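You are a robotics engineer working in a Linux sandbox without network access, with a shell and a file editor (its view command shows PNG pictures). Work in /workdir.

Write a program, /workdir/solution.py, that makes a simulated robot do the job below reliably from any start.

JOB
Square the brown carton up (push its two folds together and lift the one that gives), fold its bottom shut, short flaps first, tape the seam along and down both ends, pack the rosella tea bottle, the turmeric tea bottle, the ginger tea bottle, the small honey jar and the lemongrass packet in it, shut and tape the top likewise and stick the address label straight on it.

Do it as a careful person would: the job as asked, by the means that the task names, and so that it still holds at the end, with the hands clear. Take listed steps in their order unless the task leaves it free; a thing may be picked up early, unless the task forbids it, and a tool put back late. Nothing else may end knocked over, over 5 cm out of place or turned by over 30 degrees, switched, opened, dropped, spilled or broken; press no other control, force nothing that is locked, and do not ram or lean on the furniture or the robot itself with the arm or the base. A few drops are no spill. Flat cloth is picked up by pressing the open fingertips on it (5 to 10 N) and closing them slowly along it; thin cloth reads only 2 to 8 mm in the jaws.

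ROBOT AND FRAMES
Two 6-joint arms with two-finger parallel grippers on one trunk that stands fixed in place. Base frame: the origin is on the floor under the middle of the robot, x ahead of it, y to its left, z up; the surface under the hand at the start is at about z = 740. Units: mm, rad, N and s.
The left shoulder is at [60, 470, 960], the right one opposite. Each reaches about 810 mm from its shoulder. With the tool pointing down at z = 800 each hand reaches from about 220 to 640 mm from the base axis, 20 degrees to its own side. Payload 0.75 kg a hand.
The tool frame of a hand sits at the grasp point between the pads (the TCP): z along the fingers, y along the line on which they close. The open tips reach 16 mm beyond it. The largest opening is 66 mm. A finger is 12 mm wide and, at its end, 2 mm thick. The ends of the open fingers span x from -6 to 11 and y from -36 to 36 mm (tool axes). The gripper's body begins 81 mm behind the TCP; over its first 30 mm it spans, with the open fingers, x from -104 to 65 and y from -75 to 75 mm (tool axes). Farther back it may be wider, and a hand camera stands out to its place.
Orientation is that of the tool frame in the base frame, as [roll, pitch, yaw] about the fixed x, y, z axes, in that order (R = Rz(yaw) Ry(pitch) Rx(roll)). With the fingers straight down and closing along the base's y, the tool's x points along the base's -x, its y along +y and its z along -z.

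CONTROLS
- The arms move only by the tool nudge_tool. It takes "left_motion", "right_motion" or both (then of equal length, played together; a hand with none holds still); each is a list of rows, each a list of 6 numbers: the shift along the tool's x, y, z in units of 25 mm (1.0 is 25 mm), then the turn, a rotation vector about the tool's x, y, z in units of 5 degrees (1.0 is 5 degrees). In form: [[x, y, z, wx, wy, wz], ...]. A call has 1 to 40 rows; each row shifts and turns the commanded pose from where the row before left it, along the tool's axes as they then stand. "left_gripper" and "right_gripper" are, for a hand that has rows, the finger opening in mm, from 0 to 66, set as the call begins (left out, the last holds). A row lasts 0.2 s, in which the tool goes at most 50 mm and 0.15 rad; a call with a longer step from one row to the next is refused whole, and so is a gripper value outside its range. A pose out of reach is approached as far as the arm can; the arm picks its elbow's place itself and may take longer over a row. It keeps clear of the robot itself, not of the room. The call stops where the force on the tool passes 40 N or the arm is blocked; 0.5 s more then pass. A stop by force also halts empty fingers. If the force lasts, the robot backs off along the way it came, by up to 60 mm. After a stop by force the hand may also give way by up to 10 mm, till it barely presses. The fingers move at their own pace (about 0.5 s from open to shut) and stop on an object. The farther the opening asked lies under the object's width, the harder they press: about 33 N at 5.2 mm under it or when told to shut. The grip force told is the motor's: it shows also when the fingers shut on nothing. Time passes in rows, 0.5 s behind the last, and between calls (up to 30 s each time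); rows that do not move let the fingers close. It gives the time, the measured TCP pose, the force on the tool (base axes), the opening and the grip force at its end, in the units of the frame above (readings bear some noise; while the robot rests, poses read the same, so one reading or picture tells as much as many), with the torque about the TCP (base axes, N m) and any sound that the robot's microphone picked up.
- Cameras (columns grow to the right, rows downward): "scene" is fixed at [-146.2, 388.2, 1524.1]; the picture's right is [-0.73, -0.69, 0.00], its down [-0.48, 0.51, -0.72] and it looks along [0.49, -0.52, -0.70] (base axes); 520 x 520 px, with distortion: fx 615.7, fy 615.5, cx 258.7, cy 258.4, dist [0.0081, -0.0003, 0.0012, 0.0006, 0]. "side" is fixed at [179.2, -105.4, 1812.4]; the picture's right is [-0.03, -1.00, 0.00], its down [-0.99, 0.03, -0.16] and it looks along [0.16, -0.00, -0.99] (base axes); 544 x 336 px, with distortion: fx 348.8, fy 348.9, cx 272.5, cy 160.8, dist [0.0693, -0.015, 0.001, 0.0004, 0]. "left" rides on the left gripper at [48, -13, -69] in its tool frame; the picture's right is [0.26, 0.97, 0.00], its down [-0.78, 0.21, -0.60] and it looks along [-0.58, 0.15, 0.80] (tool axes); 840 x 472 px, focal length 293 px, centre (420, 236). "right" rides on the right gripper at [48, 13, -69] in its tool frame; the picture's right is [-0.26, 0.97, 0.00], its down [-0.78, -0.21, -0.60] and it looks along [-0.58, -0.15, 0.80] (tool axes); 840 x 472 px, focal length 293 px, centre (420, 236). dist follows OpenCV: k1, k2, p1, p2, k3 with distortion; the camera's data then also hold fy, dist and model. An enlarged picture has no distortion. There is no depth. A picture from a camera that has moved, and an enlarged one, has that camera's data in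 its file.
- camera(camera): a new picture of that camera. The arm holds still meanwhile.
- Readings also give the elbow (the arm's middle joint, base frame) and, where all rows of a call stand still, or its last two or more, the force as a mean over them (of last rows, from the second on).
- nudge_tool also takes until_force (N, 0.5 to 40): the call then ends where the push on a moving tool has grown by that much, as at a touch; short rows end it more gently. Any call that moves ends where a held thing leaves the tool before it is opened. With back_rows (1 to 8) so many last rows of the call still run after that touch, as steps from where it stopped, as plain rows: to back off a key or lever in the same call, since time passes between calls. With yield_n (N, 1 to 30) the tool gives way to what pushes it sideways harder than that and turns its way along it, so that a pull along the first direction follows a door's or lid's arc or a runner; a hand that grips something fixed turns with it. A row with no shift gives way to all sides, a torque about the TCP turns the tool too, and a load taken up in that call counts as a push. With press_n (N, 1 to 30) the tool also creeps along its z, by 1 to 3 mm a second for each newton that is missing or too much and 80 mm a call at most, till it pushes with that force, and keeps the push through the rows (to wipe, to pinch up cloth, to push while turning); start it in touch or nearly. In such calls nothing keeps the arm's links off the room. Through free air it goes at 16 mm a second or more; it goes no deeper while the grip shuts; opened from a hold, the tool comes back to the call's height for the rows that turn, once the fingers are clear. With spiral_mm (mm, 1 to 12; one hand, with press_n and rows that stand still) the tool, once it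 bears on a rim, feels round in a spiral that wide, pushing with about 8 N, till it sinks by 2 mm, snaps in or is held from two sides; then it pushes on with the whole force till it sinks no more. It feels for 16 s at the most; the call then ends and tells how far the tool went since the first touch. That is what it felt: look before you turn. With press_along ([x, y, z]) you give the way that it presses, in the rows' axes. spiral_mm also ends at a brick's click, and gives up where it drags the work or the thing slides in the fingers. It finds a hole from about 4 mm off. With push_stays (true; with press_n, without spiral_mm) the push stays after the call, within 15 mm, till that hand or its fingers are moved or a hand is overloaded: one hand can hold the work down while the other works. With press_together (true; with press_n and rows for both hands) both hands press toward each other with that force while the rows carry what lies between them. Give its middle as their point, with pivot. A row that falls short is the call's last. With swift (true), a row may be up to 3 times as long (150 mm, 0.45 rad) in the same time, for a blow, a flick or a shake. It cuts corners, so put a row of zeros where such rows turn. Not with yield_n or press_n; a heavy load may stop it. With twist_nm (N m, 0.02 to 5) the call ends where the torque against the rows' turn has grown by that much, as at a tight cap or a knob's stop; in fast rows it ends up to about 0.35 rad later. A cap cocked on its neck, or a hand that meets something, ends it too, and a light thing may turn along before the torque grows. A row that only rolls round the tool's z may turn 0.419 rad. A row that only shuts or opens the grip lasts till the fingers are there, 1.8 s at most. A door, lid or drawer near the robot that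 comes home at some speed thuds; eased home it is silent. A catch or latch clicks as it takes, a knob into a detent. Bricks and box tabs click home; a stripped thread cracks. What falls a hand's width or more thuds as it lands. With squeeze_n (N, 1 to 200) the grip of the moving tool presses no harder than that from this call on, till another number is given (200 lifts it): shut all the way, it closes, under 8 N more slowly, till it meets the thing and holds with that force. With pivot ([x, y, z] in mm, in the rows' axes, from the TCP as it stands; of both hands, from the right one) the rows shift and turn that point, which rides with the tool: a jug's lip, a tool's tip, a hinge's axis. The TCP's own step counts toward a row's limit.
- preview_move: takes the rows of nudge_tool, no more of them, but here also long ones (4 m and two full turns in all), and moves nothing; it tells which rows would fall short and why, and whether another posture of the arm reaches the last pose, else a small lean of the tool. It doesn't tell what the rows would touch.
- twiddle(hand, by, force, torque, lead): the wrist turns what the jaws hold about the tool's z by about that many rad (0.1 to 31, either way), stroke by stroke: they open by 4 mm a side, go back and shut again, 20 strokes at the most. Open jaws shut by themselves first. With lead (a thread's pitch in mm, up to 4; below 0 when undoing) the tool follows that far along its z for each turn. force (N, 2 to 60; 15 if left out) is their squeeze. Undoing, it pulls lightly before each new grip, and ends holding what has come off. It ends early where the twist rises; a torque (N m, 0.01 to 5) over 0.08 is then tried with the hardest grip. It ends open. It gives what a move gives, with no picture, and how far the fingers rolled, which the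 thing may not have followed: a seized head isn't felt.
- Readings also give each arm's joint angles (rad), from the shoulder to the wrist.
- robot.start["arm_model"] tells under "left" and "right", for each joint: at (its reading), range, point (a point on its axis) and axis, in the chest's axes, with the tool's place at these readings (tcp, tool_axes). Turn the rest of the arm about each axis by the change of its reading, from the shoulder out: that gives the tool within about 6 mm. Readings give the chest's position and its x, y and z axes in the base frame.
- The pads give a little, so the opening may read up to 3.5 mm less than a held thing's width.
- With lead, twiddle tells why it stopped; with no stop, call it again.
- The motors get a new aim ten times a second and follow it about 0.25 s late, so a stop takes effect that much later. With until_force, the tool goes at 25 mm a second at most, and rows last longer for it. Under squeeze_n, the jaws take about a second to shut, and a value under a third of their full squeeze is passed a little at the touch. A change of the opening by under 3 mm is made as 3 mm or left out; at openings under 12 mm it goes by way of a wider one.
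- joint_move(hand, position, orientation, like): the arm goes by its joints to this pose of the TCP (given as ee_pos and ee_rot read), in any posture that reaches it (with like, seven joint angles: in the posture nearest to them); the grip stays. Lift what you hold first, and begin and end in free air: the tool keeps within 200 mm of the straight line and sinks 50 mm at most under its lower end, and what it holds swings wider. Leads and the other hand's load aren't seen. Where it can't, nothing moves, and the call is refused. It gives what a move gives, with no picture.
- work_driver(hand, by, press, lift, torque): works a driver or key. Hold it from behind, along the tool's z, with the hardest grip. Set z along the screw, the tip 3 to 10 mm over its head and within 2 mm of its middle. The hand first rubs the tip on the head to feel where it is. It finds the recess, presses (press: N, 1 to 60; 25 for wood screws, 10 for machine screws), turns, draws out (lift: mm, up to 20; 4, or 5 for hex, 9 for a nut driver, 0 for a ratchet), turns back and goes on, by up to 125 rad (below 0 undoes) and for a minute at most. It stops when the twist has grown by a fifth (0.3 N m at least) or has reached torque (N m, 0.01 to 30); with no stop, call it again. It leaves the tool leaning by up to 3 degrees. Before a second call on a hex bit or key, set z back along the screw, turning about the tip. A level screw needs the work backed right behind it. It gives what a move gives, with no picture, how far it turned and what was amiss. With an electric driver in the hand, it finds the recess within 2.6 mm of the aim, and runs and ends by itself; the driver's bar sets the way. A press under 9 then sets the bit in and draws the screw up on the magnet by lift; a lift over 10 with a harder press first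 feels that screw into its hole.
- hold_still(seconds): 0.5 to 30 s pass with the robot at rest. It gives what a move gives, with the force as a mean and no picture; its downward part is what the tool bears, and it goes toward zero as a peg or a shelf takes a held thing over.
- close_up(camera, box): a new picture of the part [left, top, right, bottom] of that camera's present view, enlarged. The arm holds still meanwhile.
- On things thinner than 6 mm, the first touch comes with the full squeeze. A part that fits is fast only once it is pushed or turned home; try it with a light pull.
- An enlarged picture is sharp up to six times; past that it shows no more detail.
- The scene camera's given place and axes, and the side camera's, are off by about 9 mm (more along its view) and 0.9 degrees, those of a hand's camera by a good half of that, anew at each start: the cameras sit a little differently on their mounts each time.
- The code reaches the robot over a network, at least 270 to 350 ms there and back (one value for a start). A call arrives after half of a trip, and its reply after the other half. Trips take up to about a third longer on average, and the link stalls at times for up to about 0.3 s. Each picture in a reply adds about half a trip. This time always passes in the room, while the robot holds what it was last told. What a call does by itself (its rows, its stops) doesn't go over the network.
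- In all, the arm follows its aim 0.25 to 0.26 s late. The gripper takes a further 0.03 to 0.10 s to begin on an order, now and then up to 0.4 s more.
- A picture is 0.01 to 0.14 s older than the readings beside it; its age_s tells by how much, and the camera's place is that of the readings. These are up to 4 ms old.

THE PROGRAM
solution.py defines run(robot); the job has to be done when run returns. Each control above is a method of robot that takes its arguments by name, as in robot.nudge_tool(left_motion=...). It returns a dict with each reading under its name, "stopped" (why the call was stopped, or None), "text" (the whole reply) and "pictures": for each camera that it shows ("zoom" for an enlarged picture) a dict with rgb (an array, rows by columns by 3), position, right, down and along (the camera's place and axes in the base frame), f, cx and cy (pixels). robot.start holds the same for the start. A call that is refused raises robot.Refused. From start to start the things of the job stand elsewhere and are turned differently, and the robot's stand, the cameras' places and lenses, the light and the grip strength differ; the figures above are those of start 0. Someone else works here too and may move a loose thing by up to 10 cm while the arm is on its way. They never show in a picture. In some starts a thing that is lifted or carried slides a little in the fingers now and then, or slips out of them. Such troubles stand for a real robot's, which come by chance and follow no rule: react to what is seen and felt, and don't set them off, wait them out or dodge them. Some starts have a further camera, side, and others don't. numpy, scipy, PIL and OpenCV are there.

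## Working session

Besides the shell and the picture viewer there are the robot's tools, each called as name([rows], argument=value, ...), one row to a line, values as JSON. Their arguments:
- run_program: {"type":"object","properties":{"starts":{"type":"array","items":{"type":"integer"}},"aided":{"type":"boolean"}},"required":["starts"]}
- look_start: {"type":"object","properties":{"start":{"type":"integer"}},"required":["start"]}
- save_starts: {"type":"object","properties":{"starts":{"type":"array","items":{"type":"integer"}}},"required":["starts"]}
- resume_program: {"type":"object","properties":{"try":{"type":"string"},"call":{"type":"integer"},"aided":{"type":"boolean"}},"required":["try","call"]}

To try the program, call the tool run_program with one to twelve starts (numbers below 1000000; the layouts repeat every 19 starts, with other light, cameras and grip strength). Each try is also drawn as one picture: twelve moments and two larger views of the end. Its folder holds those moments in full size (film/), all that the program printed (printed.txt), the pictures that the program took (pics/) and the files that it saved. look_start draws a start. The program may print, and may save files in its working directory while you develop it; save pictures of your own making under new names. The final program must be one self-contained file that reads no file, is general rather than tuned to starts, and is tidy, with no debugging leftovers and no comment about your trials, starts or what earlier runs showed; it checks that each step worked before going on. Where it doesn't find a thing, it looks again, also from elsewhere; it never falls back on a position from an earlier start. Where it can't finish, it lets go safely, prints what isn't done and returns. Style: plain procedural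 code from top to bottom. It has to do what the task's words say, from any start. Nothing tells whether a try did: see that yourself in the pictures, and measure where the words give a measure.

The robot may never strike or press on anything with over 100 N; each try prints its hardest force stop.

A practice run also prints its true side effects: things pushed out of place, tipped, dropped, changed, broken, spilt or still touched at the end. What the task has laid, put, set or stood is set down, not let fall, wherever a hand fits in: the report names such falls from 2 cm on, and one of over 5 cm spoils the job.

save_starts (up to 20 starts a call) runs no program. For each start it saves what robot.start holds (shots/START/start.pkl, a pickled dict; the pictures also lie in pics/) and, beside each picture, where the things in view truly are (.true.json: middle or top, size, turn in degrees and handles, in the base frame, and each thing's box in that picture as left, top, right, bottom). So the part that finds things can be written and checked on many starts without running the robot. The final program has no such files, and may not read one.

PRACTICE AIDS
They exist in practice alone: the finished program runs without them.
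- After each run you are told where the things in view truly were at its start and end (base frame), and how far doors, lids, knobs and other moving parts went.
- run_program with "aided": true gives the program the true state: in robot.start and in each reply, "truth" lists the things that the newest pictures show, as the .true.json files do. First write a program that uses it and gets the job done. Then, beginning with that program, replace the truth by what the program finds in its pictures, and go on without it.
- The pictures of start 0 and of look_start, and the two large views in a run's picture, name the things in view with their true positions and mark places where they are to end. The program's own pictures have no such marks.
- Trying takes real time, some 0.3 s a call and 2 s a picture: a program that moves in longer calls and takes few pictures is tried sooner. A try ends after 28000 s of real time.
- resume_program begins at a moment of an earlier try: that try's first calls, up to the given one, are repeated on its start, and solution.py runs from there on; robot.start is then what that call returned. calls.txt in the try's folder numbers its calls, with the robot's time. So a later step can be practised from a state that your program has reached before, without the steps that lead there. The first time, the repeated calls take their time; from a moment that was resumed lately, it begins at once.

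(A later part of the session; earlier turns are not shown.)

View /tmp/m1.png

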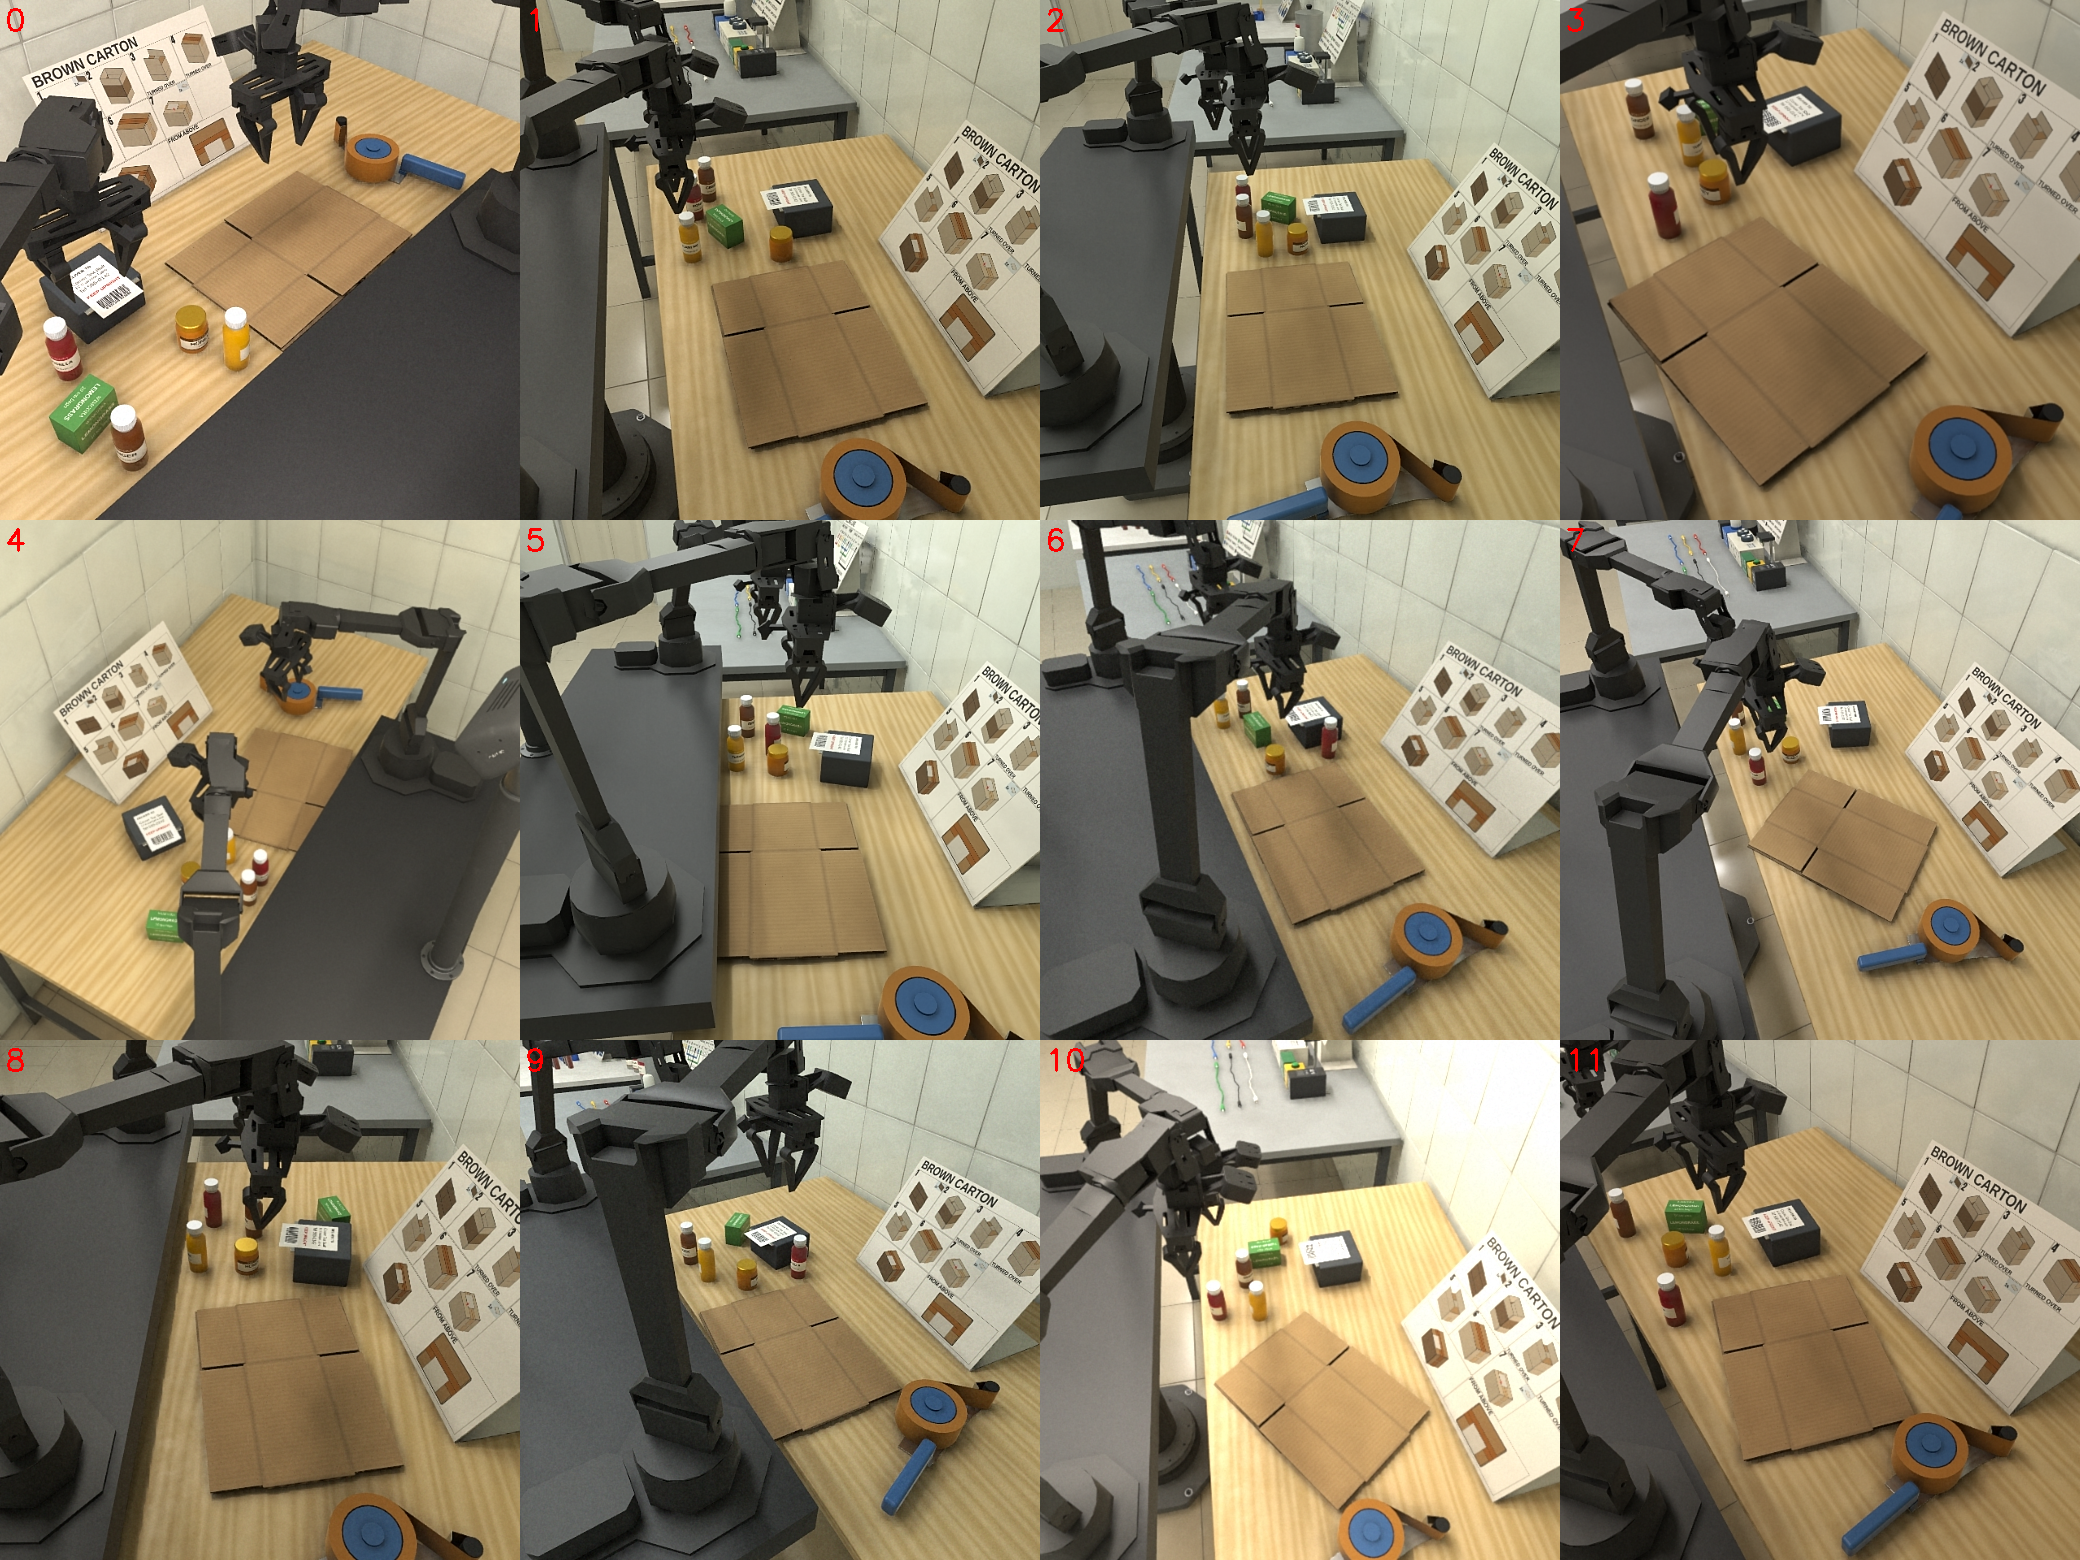

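View /tmp/m2.png

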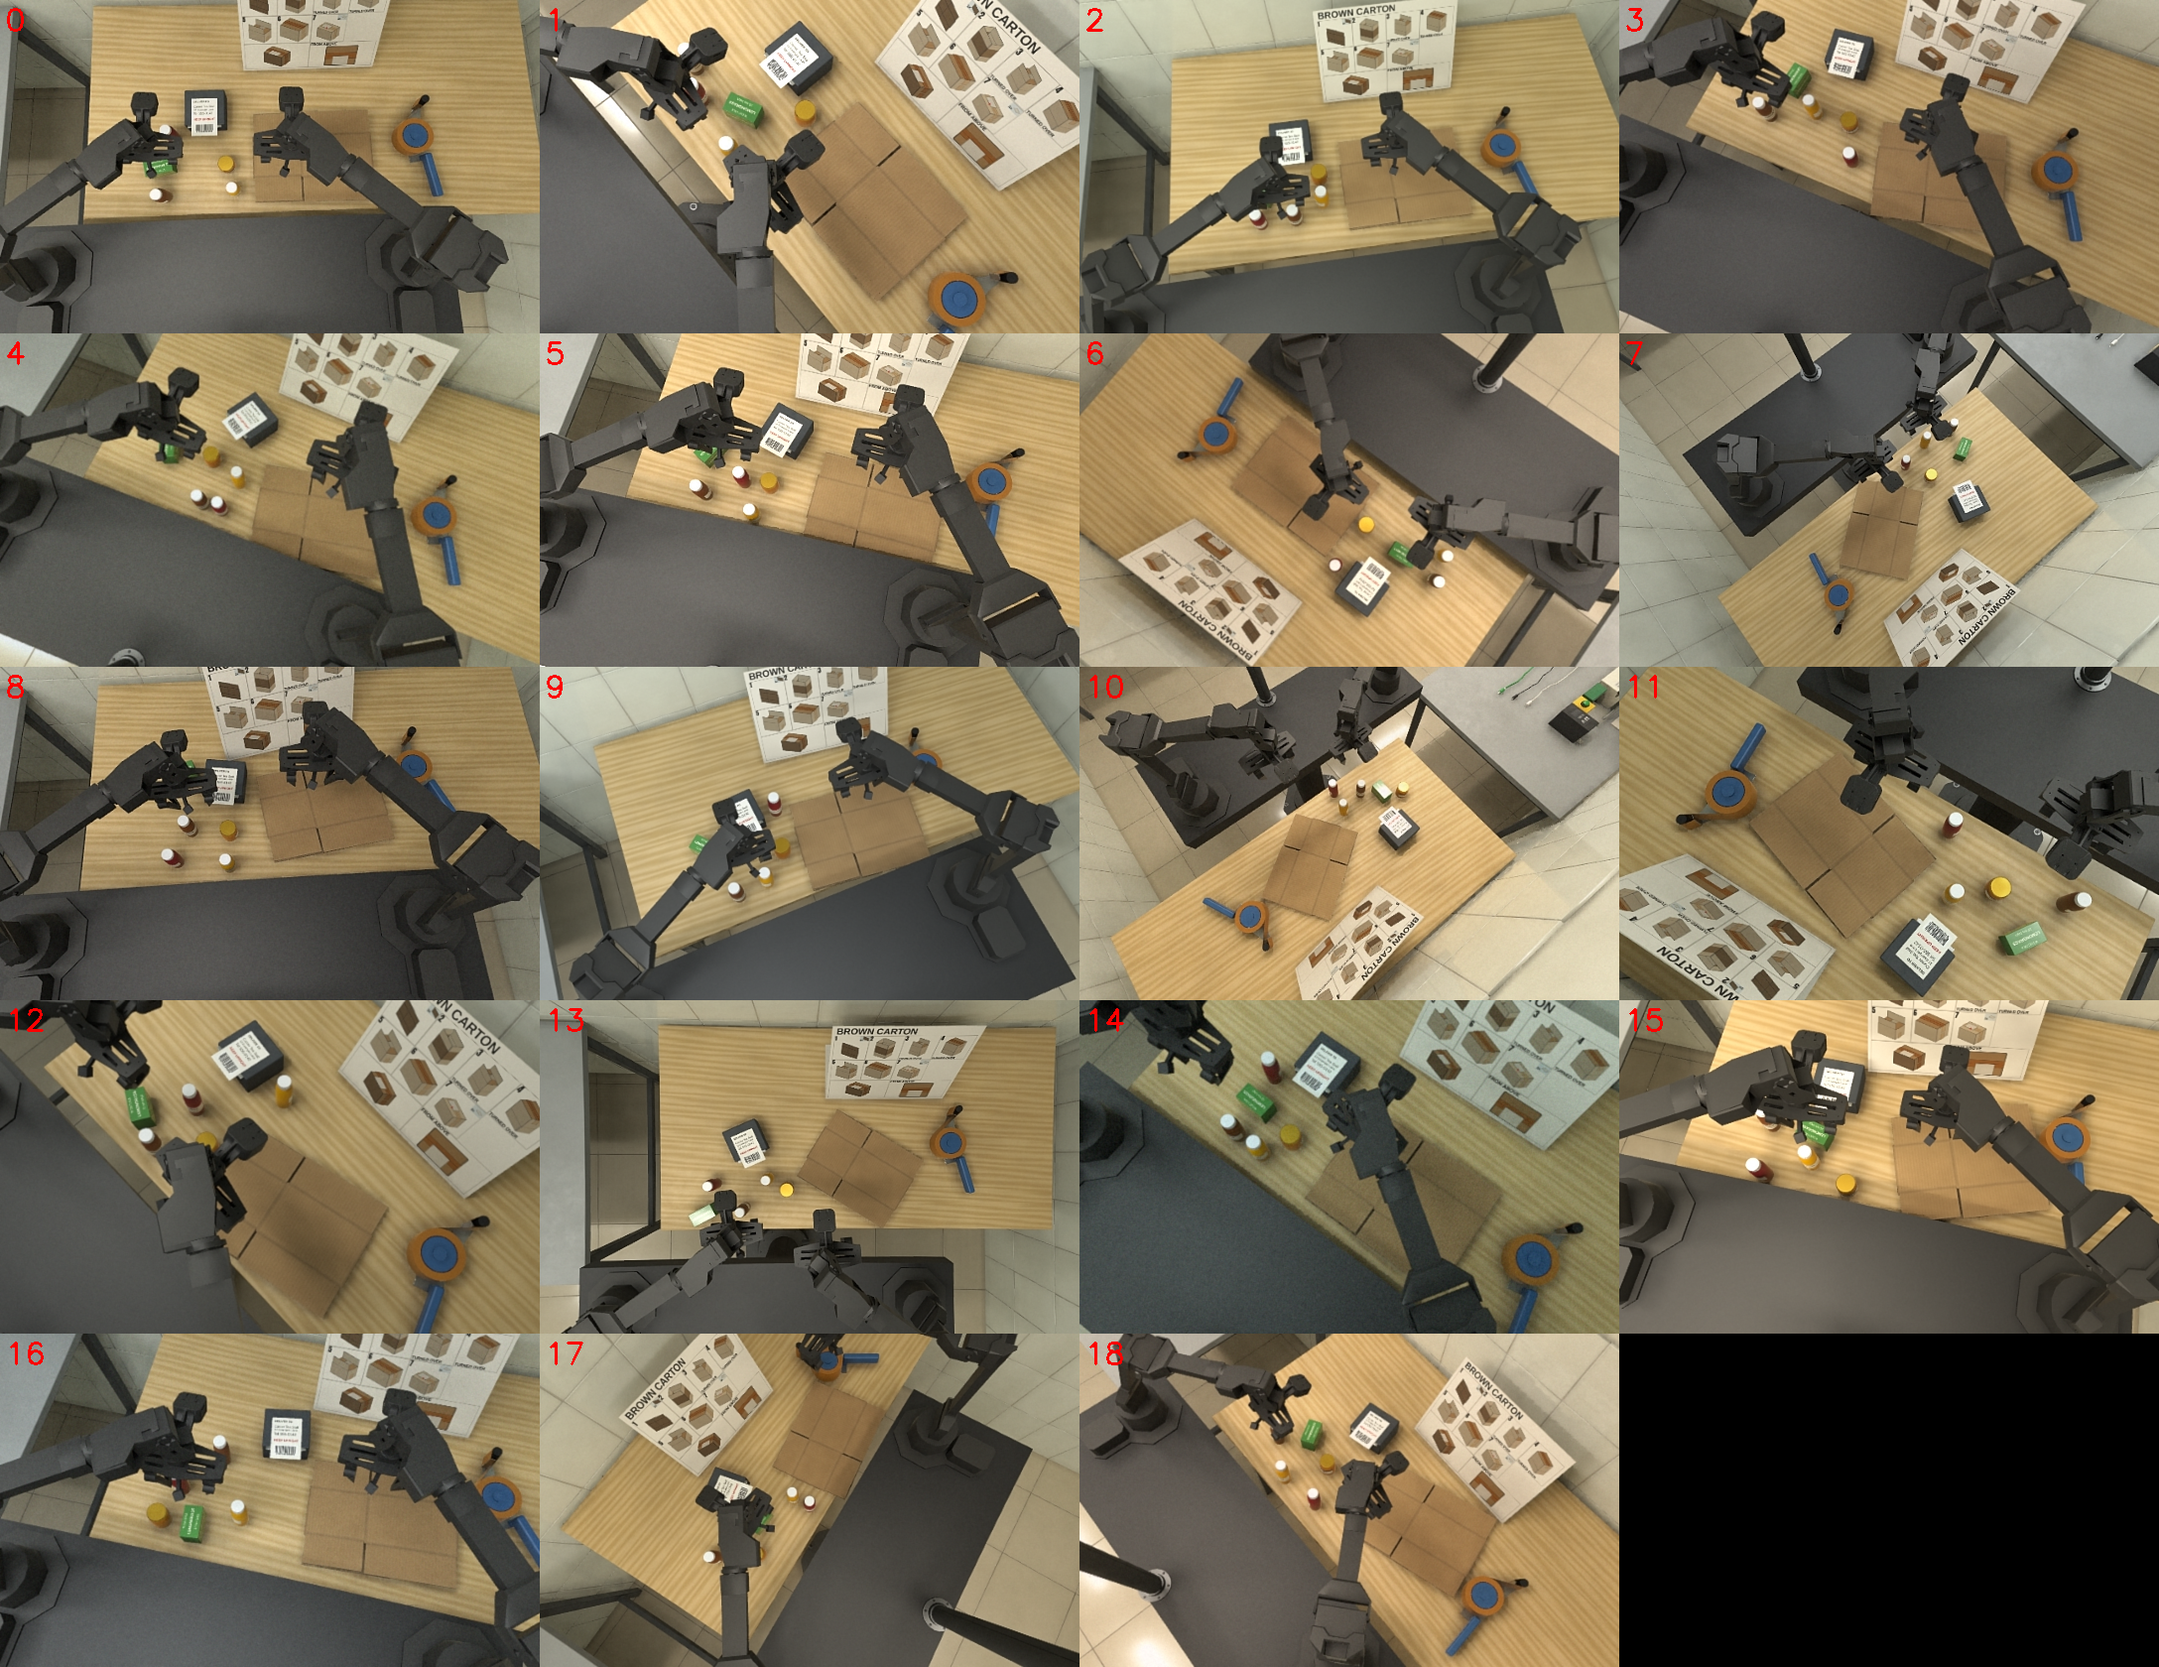

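```bash
cd /workdir; cat > solution.py <<'E'
import numpy as np, cv2
def run(robot):
    def cu(name,cam,box):
        r=robot.close_up(camera=cam,box=box)
        p=r['pictures']['zoom']; print(name,p['rgb'].shape,p['f'],r['time_s'])
        cv2.imwrite(name+'.png',p['rgb'][:,:,::-1])
        return r
    r=cu('board','scene',[345,110,520,400])
    print(r['text']); print(r.keys()); print(r.get('truth'))
    cu('board2','side',[330,0,544,200])
    cu('gun','scene',[290,420,470,520])
    cu('gun2','side',[370,250,500,336])
    cu('feeder','scene',[230,165,330,250])
    cu('edge','scene',[220,380,420,460])
    print([m for m in dir(robot) if not m.startswith('_')])
E
```

```text
(no output)
```

run_program(starts=[1], aided=true)

```text
start 1: the program crashed; ended at 1 s after 1 calls; force stops 0; side effects: none; picture: runs/002_start1/film.png
truly, at the start (base frame, mm): rosella tea bottle middle [373.0, 212.0, 795.0], turned 42.0 degrees; brown carton inside top [454.0, -147.0, 818.0], turned -90.0 degrees; turmeric tea bottle middle [348.0, 60.0, 795.0], turned -10.0 degrees; ginger tea bottle middle [414.0, 282.0, 795.0], turned 37.0 degrees; small honey jar middle [532.0, 16.0, 772.0], turned 161.0 degrees; lemongrass packet middle [429.0, 115.0, 770.0], turned 114.0 degrees; address label middle [578.0, 125.0, 815.0], turned -90.0 degrees; brown carton left bottom flap middle [414.0, -112.0, 748.0], turned to 0.0 degrees (shut 90.0, open 0.0); brown carton front bottom flap middle [410.0, -147.0, 742.0], turned to 0.0 degrees (shut 90.0, open 0.0); brown carton left wall middle [514.0, -111.0, 748.0], turned to 2.0 degrees (shut 90.0, open 0.0); brown carton back bottom flap middle [411.0, -297.0, 751.0], turned to 0.0 degrees (shut 90.0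, open 0.0); brown carton right bottom flap middle [416.0, -332.0, 744.0], turned to -0.0 degrees (shut 90.0, open 0.0); label feeder middle [604.0, 125.0, 777.0], turned -90.0 degrees; brown carton back wall middle [515.0, -296.0, 751.0], turned to 178.0 degrees (shut 90.0, open 0.0); brown carton left top flap middle [614.0, -110.0, 748.0], turned to 0.0 degrees (shut 90.0, open 0.0); brown carton right wall middle [516.0, -332.0, 744.0], turned to 2.0 degrees (shut 90.0, open 0.0)
truly, at the end (base frame, mm): rosella tea bottle middle [373.0, 212.0, 795.0], turned 42.0 degrees; brown carton inside top [454.0, -147.0, 818.0], turned -90.0 degrees; turmeric tea bottle middle [348.0, 60.0, 795.0], turned -10.0 degrees; ginger tea bottle middle [414.0, 282.0, 795.0], turned 37.0 degrees; small honey jar middle [532.0, 16.0, 772.0], turned 161.0 degrees; lemongrass packet middle [429.0, 115.0, 770.0], turned 114.0 degrees; address label middle [578.0, 125.0, 815.0], turned -90.0 degrees; brown carton left bottom flap middle [414.0, -112.0, 748.0], turned to 0.0 degrees (shut 90.0, open 0.0); brown carton front bottom flap middle [410.0, -147.0, 742.0], turned to 0.0 degrees (shut 90.0, open 0.0); brown carton left wall middle [514.0, -111.0, 748.0], turned to 2.0 degrees (shut 90.0, open 0.0); brown carton back bottom flap middle [411.0, -297.0, 751.0], turned to 0.0 degrees (shut 90.0, open 0.0); brown carton right bottom flap middle [416.0, -332.0, 744.0], turned to -0.0 degrees (shut 90.0, open 0.0); label feeder middle [604.0, 125.0, 777.0], turned -90.0 degrees; brown carton back wall middle [515.0, -296.0, 751.0], turned to 178.0 degrees (shut 90.0, open 0.0); brown carton left top flap middle [614.0, -110.0, 748.0], turned to 0.0 degrees (shut 90.0, open 0.0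); brown carton right wall middle [516.0, -332.0, 744.0], turned to 2.0 degrees (shut 90.0, open 0.0)
truly, parts that move: brown carton left bottom flap turns from 90 (shut) to 0 (open) degrees: 0 at the start, 0 to 0 on the way, 0 at the end; brown carton front bottom flap turns from 90 (shut) to 0 (open) degrees: 0 at the start, 0 to 0 on the way, 0 at the end; brown carton left wall turns from 90 (shut) to 0 (open) degrees: 2 at the start, 2 to 2 on the way, 2 at the end; brown carton back bottom flap turns from 90 (shut) to 0 (open) degrees: 0 at the start, 0 to 0 on the way, 0 at the end; brown carton right bottom flap turns from 90 (shut) to 0 (open) degrees: -0 at the start, -0 to -0 on the way, -0 at the end; brown carton back wall turns from 90 (shut) to 0 (open) degrees: 178 at the start, 178 to 178 on the way, 178 at the end; brown carton left top flap turns from 90 (shut) to 0 (open) degrees: 0 at the start, 0 to 0 on the way, 0 at the end; brown carton right wall turns from 90 (shut) to 0 (open) degrees: 2 at the start, 2 to 2 on the way, 2 at the end
Traceback (most recent call last):
  File "solution.py", line 8, in run
    r=cu('board','scene',[345,110,520,400])
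  File "solution.py", line 5, in cu
    p=r['pictures']['zoom']; print(name,p['rgb'].shape,p['f'],r['time_s'])
                                                              ~^^^^^^^^^^
KeyError: 'time_s'
```

```bash
cd /workdir; sed -i "s/,r\['time_s'\])/)/" solution.py; ls runs/002_start1
```

```text
calls.txt
film
film.png
pics
printed.txt
solution.py
```

run_program(starts=[1], aided=true)

```text
start 1: the program ran to its end; ended at 3 s after 6 calls; force stops 0; side effects: none; picture: runs/003_start1/film.png
truly, at the start (base frame, mm): rosella tea bottle middle [373.0, 212.0, 795.0], turned 42.0 degrees; brown carton inside top [454.0, -147.0, 818.0], turned -90.0 degrees; turmeric tea bottle middle [348.0, 60.0, 795.0], turned -10.0 degrees; ginger tea bottle middle [414.0, 282.0, 795.0], turned 37.0 degrees; small honey jar middle [532.0, 16.0, 772.0], turned 161.0 degrees; lemongrass packet middle [429.0, 115.0, 770.0], turned 114.0 degrees; address label middle [578.0, 125.0, 815.0], turned -90.0 degrees; brown carton left bottom flap middle [414.0, -112.0, 748.0], turned to 0.0 degrees (shut 90.0, open 0.0); brown carton front bottom flap middle [410.0, -147.0, 742.0], turned to 0.0 degrees (shut 90.0, open 0.0); brown carton left wall middle [514.0, -111.0, 748.0], turned to 2.0 degrees (shut 90.0, open 0.0); brown carton back bottom flap middle [411.0, -297.0, 751.0], turned to 0.0 degrees (shut 90.0, open 0.0); brown carton right bottom flap middle [416.0, -332.0, 744.0], turned to -0.0 degrees (shut 90.0, open 0.0); label feeder middle [604.0, 125.0, 777.0], turned -90.0 degrees; brown carton back wall middle [515.0, -296.0, 751.0], turned to 178.0 degrees (shut 90.0, open 0.0); brown carton left top flap middle [614.0, -110.0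, 748.0], turned to 0.0 degrees (shut 90.0, open 0.0); brown carton right wall middle [516.0, -332.0, 744.0], turned to 2.0 degrees (shut 90.0, open 0.0)
truly, at the end (base frame, mm): rosella tea bottle middle [373.0, 212.0, 795.0], turned 42.0 degrees; brown carton inside top [454.0, -147.0, 818.0], turned -90.0 degrees; turmeric tea bottle middle [348.0, 60.0, 795.0], turned -10.0 degrees; ginger tea bottle middle [414.0, 282.0, 795.0], turned 37.0 degrees; small honey jar middle [532.0, 16.0, 772.0], turned 161.0 degrees; lemongrass packet middle [429.0, 115.0, 770.0], turned 114.0 degrees; address label middle [578.0, 125.0, 815.0], turned -90.0 degrees; brown carton left bottom flap middle [414.0, -112.0, 748.0], turned to 0.0 degrees (shut 90.0, open 0.0); brown carton front bottom flap middle [410.0, -147.0, 742.0], turned to 0.0 degrees (shut 90.0, open 0.0); brown carton left wall middle [514.0, -111.0, 748.0], turned to 2.0 degrees (shut 90.0, open 0.0); brown carton back bottom flap middle [411.0, -297.0, 751.0], turned to 0.0 degrees (shut 90.0, open 0.0); brown carton right bottom flap middle [416.0, -332.0, 744.0], turned to -0.0 degrees (shut 90.0, open 0.0); label feeder middle [604.0, 125.0, 777.0], turned -90.0 degrees; brown carton back wall middle [515.0, -296.0, 751.0], turned to 178.0 degrees (shut 90.0, open 0.0); brown carton left top flap middle [614.0, -110.0, 748.0], turned to 0.0 degrees (shut 90.0, open 0.0); brown carton right wall middle [516.0, -332.0, 744.0], turned to 2.0 degrees (shut 90.0, open 0.0)
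truly, parts that move: brown carton left bottom flap turns from 90 (shut) to 0 (open) degrees: 0 at the start, 0 to 0 on the way, 0 at the end; brown carton front bottom flap turns from 90 (shut) to 0 (open) degrees: 0 at the start, 0 to 0 on the way, 0 at the end; brown carton left wall turns from 90 (shut) to 0 (open) degrees: 2 at the start, 2 to 2 on the way, 2 at the end; brown carton back bottom flap turns from 90 (shut) to 0 (open) degrees: 0 at the start, 0 to 0 on the way, 0 at the end; brown carton right bottom flap turns from 90 (shut) to 0 (open) degrees: -0 at the start, -0 to -0 on the way, -0 at the end; brown carton back wall turns from 90 (shut) to 0 (open) degrees: 178 at the start, 178 to 178 on the way, 178 at the end; brown carton left top flap turns from 90 (shut) to 0 (open) degrees: 0 at the start, 0 to 0 on the way, 0 at the end; brown carton right wall turns from 90 (shut) to 0 (open) degrees: 2 at the start, 2 to 2 on the way, 2 at the end
: 37.0, 'tilt': 0, 'foot_top_z': [740.0, 851.0]}, {'name': 'small honey jar', 'centre': [532.0, 16.0, 772.0], 'size': [50.0, 50.0, 64.0], 'yaw': 161.0, 'tilt': 0, 'foot_top_z': [740.0, 804.0]}, {'name': 'lemongrass packet', 'centre': [429.0, 115.0, 770.0], 'size': [80.0, 45.0, 60.0], 'yaw': 114.0, 'tilt': 0, 'foot_top_z': [740.0, 800.0]}, {'name': 'address label', 'centre': [578.0, 125.0, 815.0], 'size': [76.0, 114.0, 0.0], 'yaw': -90.0, 'tilt': 0, 'foot_top_z': [814.0, 816.0]}, {'name': 'brown carton left bottom flap', 'centre': [414.0, -112.0, 748.0], 'handles': [[384.0, -136.0, 749.0]], 'moves': 'turns', 'axis': [0.01, -1.0, 0.03], 'pivot': [452.0, -112.0, 748.0], 'now': 0.0, 'shut_open': [90.0, 0.0]}, {'name': 'brown carton front bottom flap', 'centre': [410.0, -147.0, 742.0], 'handles': [[380.0, -112.0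, 742.0]], 'moves': 'turns', 'axis': [-0.01, 1.0, 0.0], 'pivot': [448.0, -147.0, 742.0], 'now': 0.0, 'shut_open': [90.0, 0.0]}, {'name': 'brown carton left wall', 'centre': [514.0, -111.0, 748.0], 'moves': 'turns', 'axis': [-1.0, -0.01, 0.0], 'pivot': [514.0, -186.0, 749.0], 'now': 2.0, 'shut_open': [90.0, 0.0]}, {'name': 'brown carton back bottom flap', 'centre': [411.0, -297.0, 751.0], 'handles': [[382.0, -333.0, 751.0]], 'moves': 'turns', 'axis': [0.01, -1.0, 0.0], 'pivot': [450.0, -297.0, 751.0], 'now': 0.0, 'shut_open': [90.0, 0.0]}, {'name': 'brown carton right bottom flap', 'centre': [416.0, -332.0, 744.0], 'handles': [[386.0, -309.0, 744.0]], 'moves': 'turns', 'axis': [-0.01, 1.0, -0.03], 'pivot': [454.0, -332.0, 744.0], 'now': -0.0, 'shut_open': [90.0, 0.0]}, {'name': 'label feeder', 'centre': [604.0, 125.0, 777.0], 'size': [120.0, 118.0, 75.0], 'yaw': -90.0, 'tilt': 0, 'foot_top_z': [740.0, 815.0]}, {'name': 'brown carton back wall', 'centre': [515.0, -296.0, 751.0], 'moves': 'turns', 'axis': [-1.0, -0.01, 0.0], 'pivot': [516.0, -406.0, 749.0], 'now': 178.0, 'shut_open': [90.0, 0.0]}, {'name': 'brown carton left top flap', 'centre': [614.0, -110.0, 748.0], 'handles': [[643.0, -110.0, 748.0]], 'moves': 'turns', 'axis': [-0.01, 1.0, -0.03], 'pivot': [575.0, -111.0, 748.0], 'now': 0.0, 'shut_open': [90.0, 0.0]}, {'name': 'brown carton right wall', 'centre': [516.0, -332.0, 744.0], 'moves': 'turns', 'axis': [-1.0, -0.01, 0.0], 'pivot': [515.0, -256.0, 743.0], 'now': 2.0, 'shut_open': [90.0, 0.0]}]
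board2 (333, 544, 3) 775.5
gun (520, 520, 3) 1443.2
gun2 (333, 544, 3) 1803.4
feeder (520, 520, 3) 2589.0
edge (520, 520, 3) 1297.1
['Refused', 'start']
```

```bash
cd /workdir; ls -R runs/003_start1; head -c 900 runs/003_start1/printed.txt; cat runs/003_start1/calls.txt; cd runs/003_start1; python3 -c "
import cv2,numpy as np,glob
f=lambda n:cv2.imread(glob.glob('**/'+n+'.png',recursive=True)[0])
a=np.hstack([f(n) for n in ['board','gun','feeder']])
b=np.hstack([f('edge')[100:433],f('board2'),f('gun2')])[:,:1560]
cv2.imwrite('/tmp/a.png',np.vstack([a,b]))"
```

```text
runs/003_start1:
board.png
board2.png
calls.txt
edge.png
feeder.png
film
film.png
gun.png
gun2.png
pics
printed.txt
solution.py

runs/003_start1/film:
00_0s.png
01_0s.png
02_0s.png
03_0s.png
04_0s.png
05_0s.png
06_3s.png
07_3s.png
08_3s.png
09_3s.png
10_3s.png
11_3s.png

runs/003_start1/pics:
000_left.json
000_left.png
000_right.json
000_right.png
000_scene.json
000_scene.png
000_side.json
000_side.png
001_zoom.json
001_zoom.png
002_zoom.json
002_zoom.png
003_zoom.json
003_zoom.png
004_zoom.json
004_zoom.png
005_zoom.json
005_zoom.png
006_zoom.json
006_zoom.png
board (520, 520, 3) 893.5
1.79 times; it has an f, cx and cy of its own
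dict_keys(['stopped', 'text', '1.79 times; it has an f, cx and cy of its own', 'truth', 'pictures'])
[{'name': 'rosella tea bottle', 'centre': [373.0, 212.0, 795.0], 'size': [39.0, 39.0, 111.0], 'yaw': 42.0, 'tilt': 0, 'foot_top_z': [740.0, 851.0]}, {'name': 'brown carton inside', 'top': [454.0, -147.0, 818.0], 'size': [208.0, 138.0], 'yaw': -90.0}, {'name': 'turmeric tea bottle', 'centre': [348.0, 60.0, 795.0], 'size': [39.0, 39.0, 111.0], 'yaw': -10.0, 'tilt': 0, 'foot_top_z': [740.0, 851.0]}, {'name': 'ginger tea bottle', 'centre': [414.0, 282.0, 795.0], 'size': [39.0, 39.0, 111.0], 'yaw': 37.0, 'tilt': 0, 'foot_top_z': [740.0, 851.0]}, {'name': 'small honey jar', 'centre': [532.0, 16.0, 772.0], 'size': [50.0, 50.0, 64.0], 'yaw': 161.0, 'tilt': 0, 'foot_top_z': [740.0, 804.0]}, {'name': 'lemongrass packet', 'centr1 0.2 s close_up
2 0.7 s close_up
3 1.2 s close_up
4 1.8 s close_up
5 2.3 s close_up
6 2.8 s close_up
```

View /tmp/a.png

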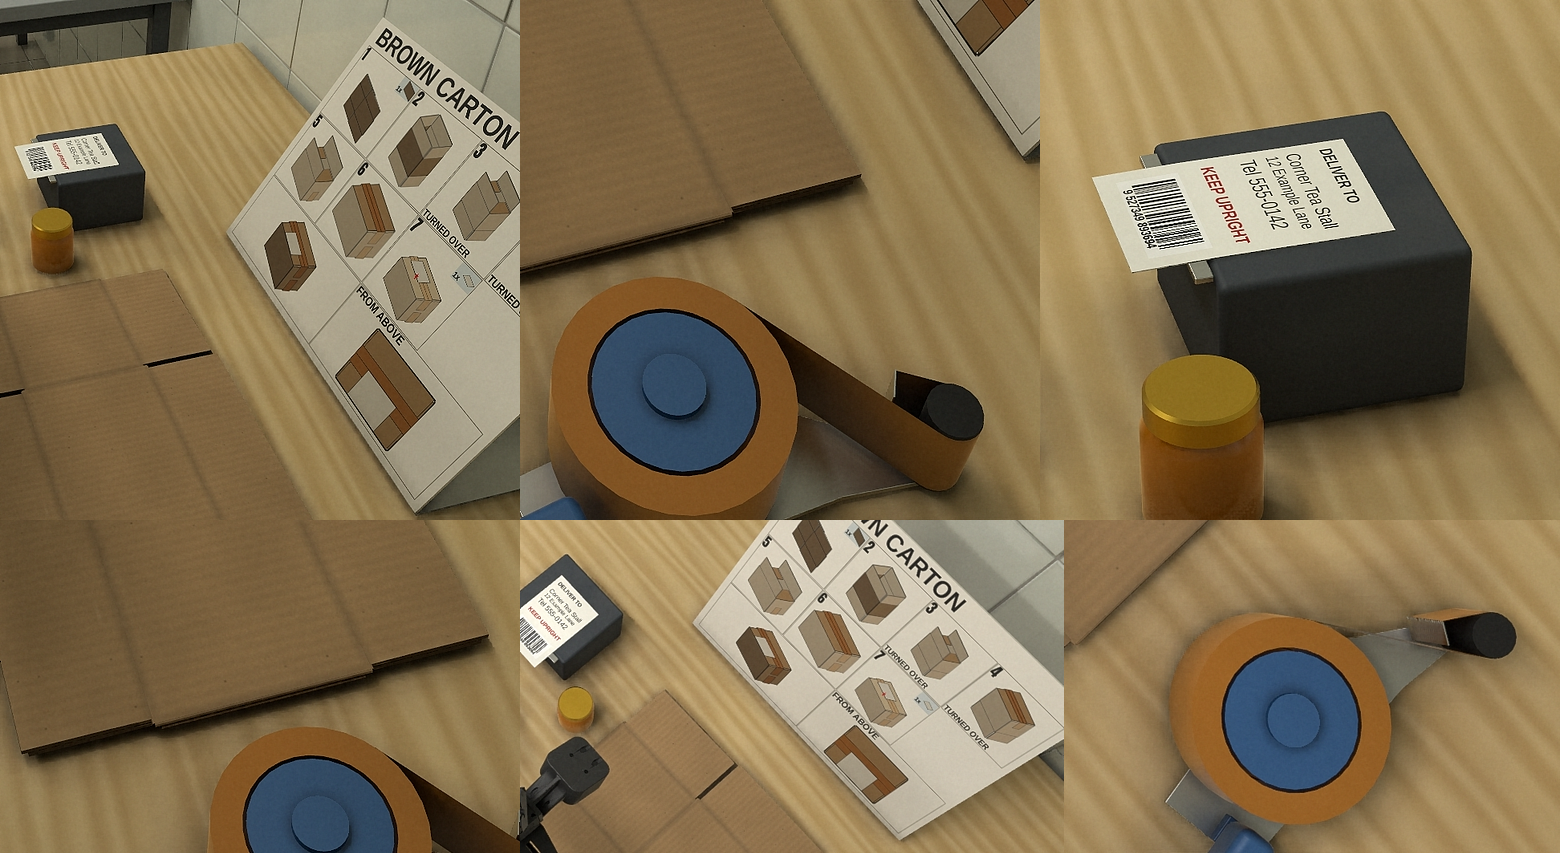

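```bash
cd /workdir; cat > solution.py <<'E'
import numpy as np, cv2
def run(robot):
    def cu(name,cam,box):
        r=robot.close_up(camera=cam,box=box)
        p=r['pictures']['zoom']; print(name,p['rgb'].shape,p['f'])
        cv2.imwrite(name+'.png',p['rgb'][:,:,::-1])
        return r
    cu('b1','scene',[345,15,440,110])
    cu('b2','scene',[425,45,520,140])
    cu('b3','scene',[300,100,400,200])
    cu('b4','scene',[380,130,480,230])
    cu('b5','scene',[360,200,470,310])
    cu('b6','side',[360,0,455,60])
    r=robot.nudge_tool(right_motion=[[0,-1,0,0,0,0]]*10)
    print(r['text']); print(list(r.keys())); print(list(r['pictures']))
    r=robot.hold_still(seconds=0.5)
    print(r['text']); print(list(r.keys())); print(list(r['pictures']))
    r=robot.preview_move(right_motion=[[0,-10,0,0,0,0]]*3)
    print(r['text']); print(list(r.keys()))
    r=robot.joint_move(hand='right',position=[350,-450,950],orientation=[3.14,0,3.14])
    print(r['text']); print(list(r.keys()))
    r=robot.camera(camera='right')
    print(r['text']); print(list(r.keys()))
    print([t for t in r['truth'] if 'gun' in t['name'] or 'tape' in t['name']])
E
```

```text
(no output)
```

run_program(starts=[3], aided=true)

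```text
start 3: the program ran to its end; ended at 9 s after 11 calls; force stops 0; side effects: none; picture: runs/004_start3/film.png
truly, at the start (base frame, mm): brown carton middle [349.0, -175.0, 742.0], turned -75.0 degrees; rosella tea bottle middle [310.0, 1.0, 795.0], turned 140.0 degrees; brown carton inside top [291.0, -190.0, 818.0], turned -75.0 degrees; turmeric tea bottle middle [402.0, 162.0, 795.0], turned 49.0 degrees; ginger tea bottle middle [344.0, 283.0, 795.0], turned -18.0 degrees; small honey jar middle [407.0, 50.0, 772.0], turned -82.0 degrees; lemongrass packet middle [466.0, 251.0, 770.0], turned 174.0 degrees; address label middle [572.0, 131.0, 815.0], turned -82.0 degrees; brown carton left wall middle [340.0, -141.0, 748.0], turned to 2.0 degrees (shut 90.0, open 0.0); brown carton left top flap middle [436.0, -114.0, 748.0], turned to 0.0 degrees (shut 90.0, open 0.0); brown carton front top flap middle [449.0, -147.0, 742.0], turned to 0.0 degrees (shut 90.0, open 0.0); brown carton back wall middle [389.0, -319.0, 751.0], turned to 178.0 degrees (shut 90.0, open 0.0); brown carton left bottom flap middle [243.0, -167.0, 748.0], turned to 0.0 degrees (shut 90.0, open 0.0); brown carton front bottom flap middle [249.0, -202.0, 742.0], turned to 0.0 degrees (shut 90.0, open 0.0); brown carton back top flap middle [489.0, -292.0, 751.0], turned to 0.0 degrees (shut 90.0, open 0.0); brown carton back bottom flap middle [288.0, -347.0, 751.0], turned to 0.0 degrees (shut 90.0, open 0.0)
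truly, at the end (base frame, mm): brown carton middle [349.0, -175.0, 742.0], turned -75.0 degrees; rosella tea bottle middle [310.0, 1.0, 795.0], turned 140.0 degrees; brown carton inside top [291.0, -190.0, 818.0], turned -75.0 degrees; turmeric tea bottle middle [402.0, 162.0, 795.0], turned 49.0 degrees; ginger tea bottle middle [344.0, 283.0, 795.0], turned -18.0 degrees; small honey jar middle [407.0, 50.0, 772.0], turned -82.0 degrees; lemongrass packet middle [466.0, 251.0, 770.0], turned 174.0 degrees; address label middle [572.0, 131.0, 815.0], turned -82.0 degrees; brown carton right bottom flap middle [301.0, -379.0, 744.0], turned to -0.0 degrees (shut 90.0, open 0.0); brown carton right wall middle [398.0, -353.0, 744.0], turned to 2.0 degrees (shut 90.0, open 0.0); brown carton back bottom flap middle [288.0, -347.0, 751.0], turned to 0.0 degrees (shut 90.0, open 0.0); brown carton back wall middle [389.0, -319.0, 751.0], turned to 178.0 degrees (shut 90.0, open 0.0); blue tape gun middle [468.0, -560.0, 769.0], turned 26.0 degrees; brown carton right top flap middle [494.0, -327.0, 744.0], turned to -0.0 degrees (shut 90.0, open 0.0); brown carton back top flap middle [489.0, -292.0, 751.0], turned to 0.0 degrees (shut 90.0, open 0.0); brown carton front bottom flap middle [249.0, -202.0, 742.0], turned to 0.0 degrees (shut 90.0, open 0.0)
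truly, parts that move: brown carton left wall turns from 90 (shut) to 0 (open) degrees: 2 at the start, 2 to 2 on the way, 2 at the end; brown carton left top flap turns from 90 (shut) to 0 (open) degrees: 0 at the start, 0 to 0 on the way, 0 at the end; brown carton front top flap turns from 90 (shut) to 0 (open) degrees: 0 at the start, 0 to 0 on the way, 0 at the end; brown carton back wall turns from 90 (shut) to 0 (open) degrees: 178 at the start, 178 to 178 on the way, 178 at the end; brown carton left bottom flap turns from 90 (shut) to 0 (open) degrees: 0 at the start, 0 to 0 on the way, 0 at the end; brown carton front bottom flap turns from 90 (shut) to 0 (open) degrees: 0 at the start, 0 to 0 on the way, 0 at the end; brown carton back top flap turns from 90 (shut) to 0 (open) degrees: 0 at the start, 0 to 0 on the way, 0 at the end; brown carton back bottom flap turns from 90 (shut) to 0 (open) degrees: 0 at the start, 0 to 0 on the way, 0 at the end
.9
left_grasp_force: 0.1
left_joint angles: [0.878, 0.141, 0.0, 1.356, 0.003, 1.658, 0.876]
left_elbow: [124.0, 391.9, 1249.0]
right_ee_pos: [368.9, -448.3, 1008.3]
right_ee_rot: [-3.14, -0.023, -3.138]
right_contact_force: [7.9, 0.5, 2.1]
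right_mean force: [7.62, 0.96, 2.19]
right_moment: [-0.11, 0.21, 0.02]
right_finger_gap: 65.9
right_grasp_force: 0.2
right_joint angles: [0.07, -0.131, 0.0, 1.894, 0.0, 1.401, 0.066]
right_elbow: [80.1, -468.9, 1265.0]
chest position: [-0.0, -0.1, 960.0]
chest axes: [[1.0, 0.0, 0.0], [0.0, 1.0, 0.0], [0.0, 0.0, 1.0]]
['stopped', 'text', 'time_s', 'left_ee_pos', 'left_ee_rot', 'left_contact_force', 'left_mean force', 'left_moment', 'left_finger_gap', 'left_grasp_force', 'left_joint angles', 'left_elbow', 'right_ee_pos', 'right_ee_rot', 'right_contact_force', 'right_mean force', 'right_moment', 'right_finger_gap', 'right_grasp_force', 'right_joint angles', 'right_elbow', 'chest position', 'chest axes', 'truth', 'pictures']
[]
right hand would fall short: row 2, 3 (row 2: the arm is stretched; short by 23.0 mm and 0.0 rad; no clear posture reaches the last pose from here)
['stopped', 'text', 'right hand would fall short', 'truth', 'pictures']
time_s: 8.8
left_ee_pos: [313.3, 163.5, 1071.2]
left_ee_rot: [3.133, -0.01, 3.14]
left_contact_force: [0.6, -1.1, 0.4]
left_moment: [0.04, -0.02, 0.02]
left_finger_gap: 65.9
left_grasp_force: 0.1
left_joint angles: [0.878, 0.141, 0.0, 1.356, 0.003, 1.658, 0.876]
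left_elbow: [124.0, 391.9, 1249.0]
right_ee_pos: [348.7, -449.8, 944.9]
right_ee_rot: [-3.14, -0.021, -3.136]
right_contact_force: [7.7, 1.5, -1.1]
right_moment: [-0.08, 0.19, -0.01]
right_finger_gap: 65.9
right_grasp_force: 0.1
right_joint angles: [0.07, -0.133, 0.0, 2.119, 0.0, 1.178, 0.065]
right_elbow: [79.1, -468.7, 1265.1]
chest position: [-0.0, -0.1, 960.0]
chest axes: [[1.0, 0.0, 0.0], [0.0, 1.0, 0.0], [0.0, 0.0, 1.0]]
['stopped', 'text', 'time_s', 'left_ee_pos', 'left_ee_rot', 'left_contact_force', 'left_moment', 'left_finger_gap', 'left_grasp_force', 'left_joint angles', 'left_elbow', 'right_ee_pos', 'right_ee_rot', 'right_contact_force', 'right_moment', 'right_finger_gap', 'right_grasp_force', 'right_joint angles', 'right_elbow', 'chest position', 'chest axes', 'truth', 'pictures']
taken
['stopped', 'text', 'taken', 'truth', 'pictures']
[{'name': 'blue tape gun', 'centre': [468.0, -560.0, 769.0], 'size': [307.0, 125.0, 58.0], 'yaw': 26.0, 'tilt': 0, 'foot_top_z': [740.0, 798.0], 'handles': [[391.0, -616.0, 769.0]]}]
```

```bash
cd /workdir/runs/004_start3; ls pics; grep -n "^\[" printed.txt | cut -c1-100; cat calls.txt; python3 -c "
import cv2,numpy as np,glob
f=lambda n:cv2.imread(n+'.png')
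a=np.hstack([f(n) for n in ['b1','b2','b3']])
b=np.hstack([f('b4'),f('b5'),cv2.resize(f('b6'),(520,520))])
cv2.imwrite('/tmp/a.png',np.vstack([a,b]))"
```

```text
000_left.json
000_left.png
000_right.json
000_right.png
000_scene.json
000_scene.png
000_side.json
000_side.png
001_zoom.json
001_zoom.png
002_zoom.json
002_zoom.png
003_zoom.json
003_zoom.png
004_zoom.json
004_zoom.png
005_zoom.json
005_zoom.png
006_zoom.json
006_zoom.png
012_right.json
012_right.png
27:['stopped', 'text', 'time_s', 'left_ee_pos', 'left_ee_rot', 'left_contact_force', 'left_moment', 
28:[]
50:['stopped', 'text', 'time_s', 'left_ee_pos', 'left_ee_rot', 'left_contact_force', 'left_mean forc
51:[]
53:['stopped', 'text', 'right hand would fall short', 'truth', 'pictures']
73:['stopped', 'text', 'time_s', 'left_ee_pos', 'left_ee_rot', 'left_contact_force', 'left_moment', 
75:['stopped', 'text', 'taken', 'truth', 'pictures']
76:[{'name': 'blue tape gun', 'centre': [468.0, -560.0, 769.0], 'size': [307.0, 125.0, 58.0], 'yaw':
1 0.2 s close_up
2 0.8 s close_up
3 1.2 s close_up
4 1.7 s close_up
5 2.2 s close_up
6 2.7 s close_up
7 5.8 s nudge_tool
8 7.1 s hold_still
9 7.4 s preview_move
10 8.8 s joint_move
11 9.1 s camera
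```

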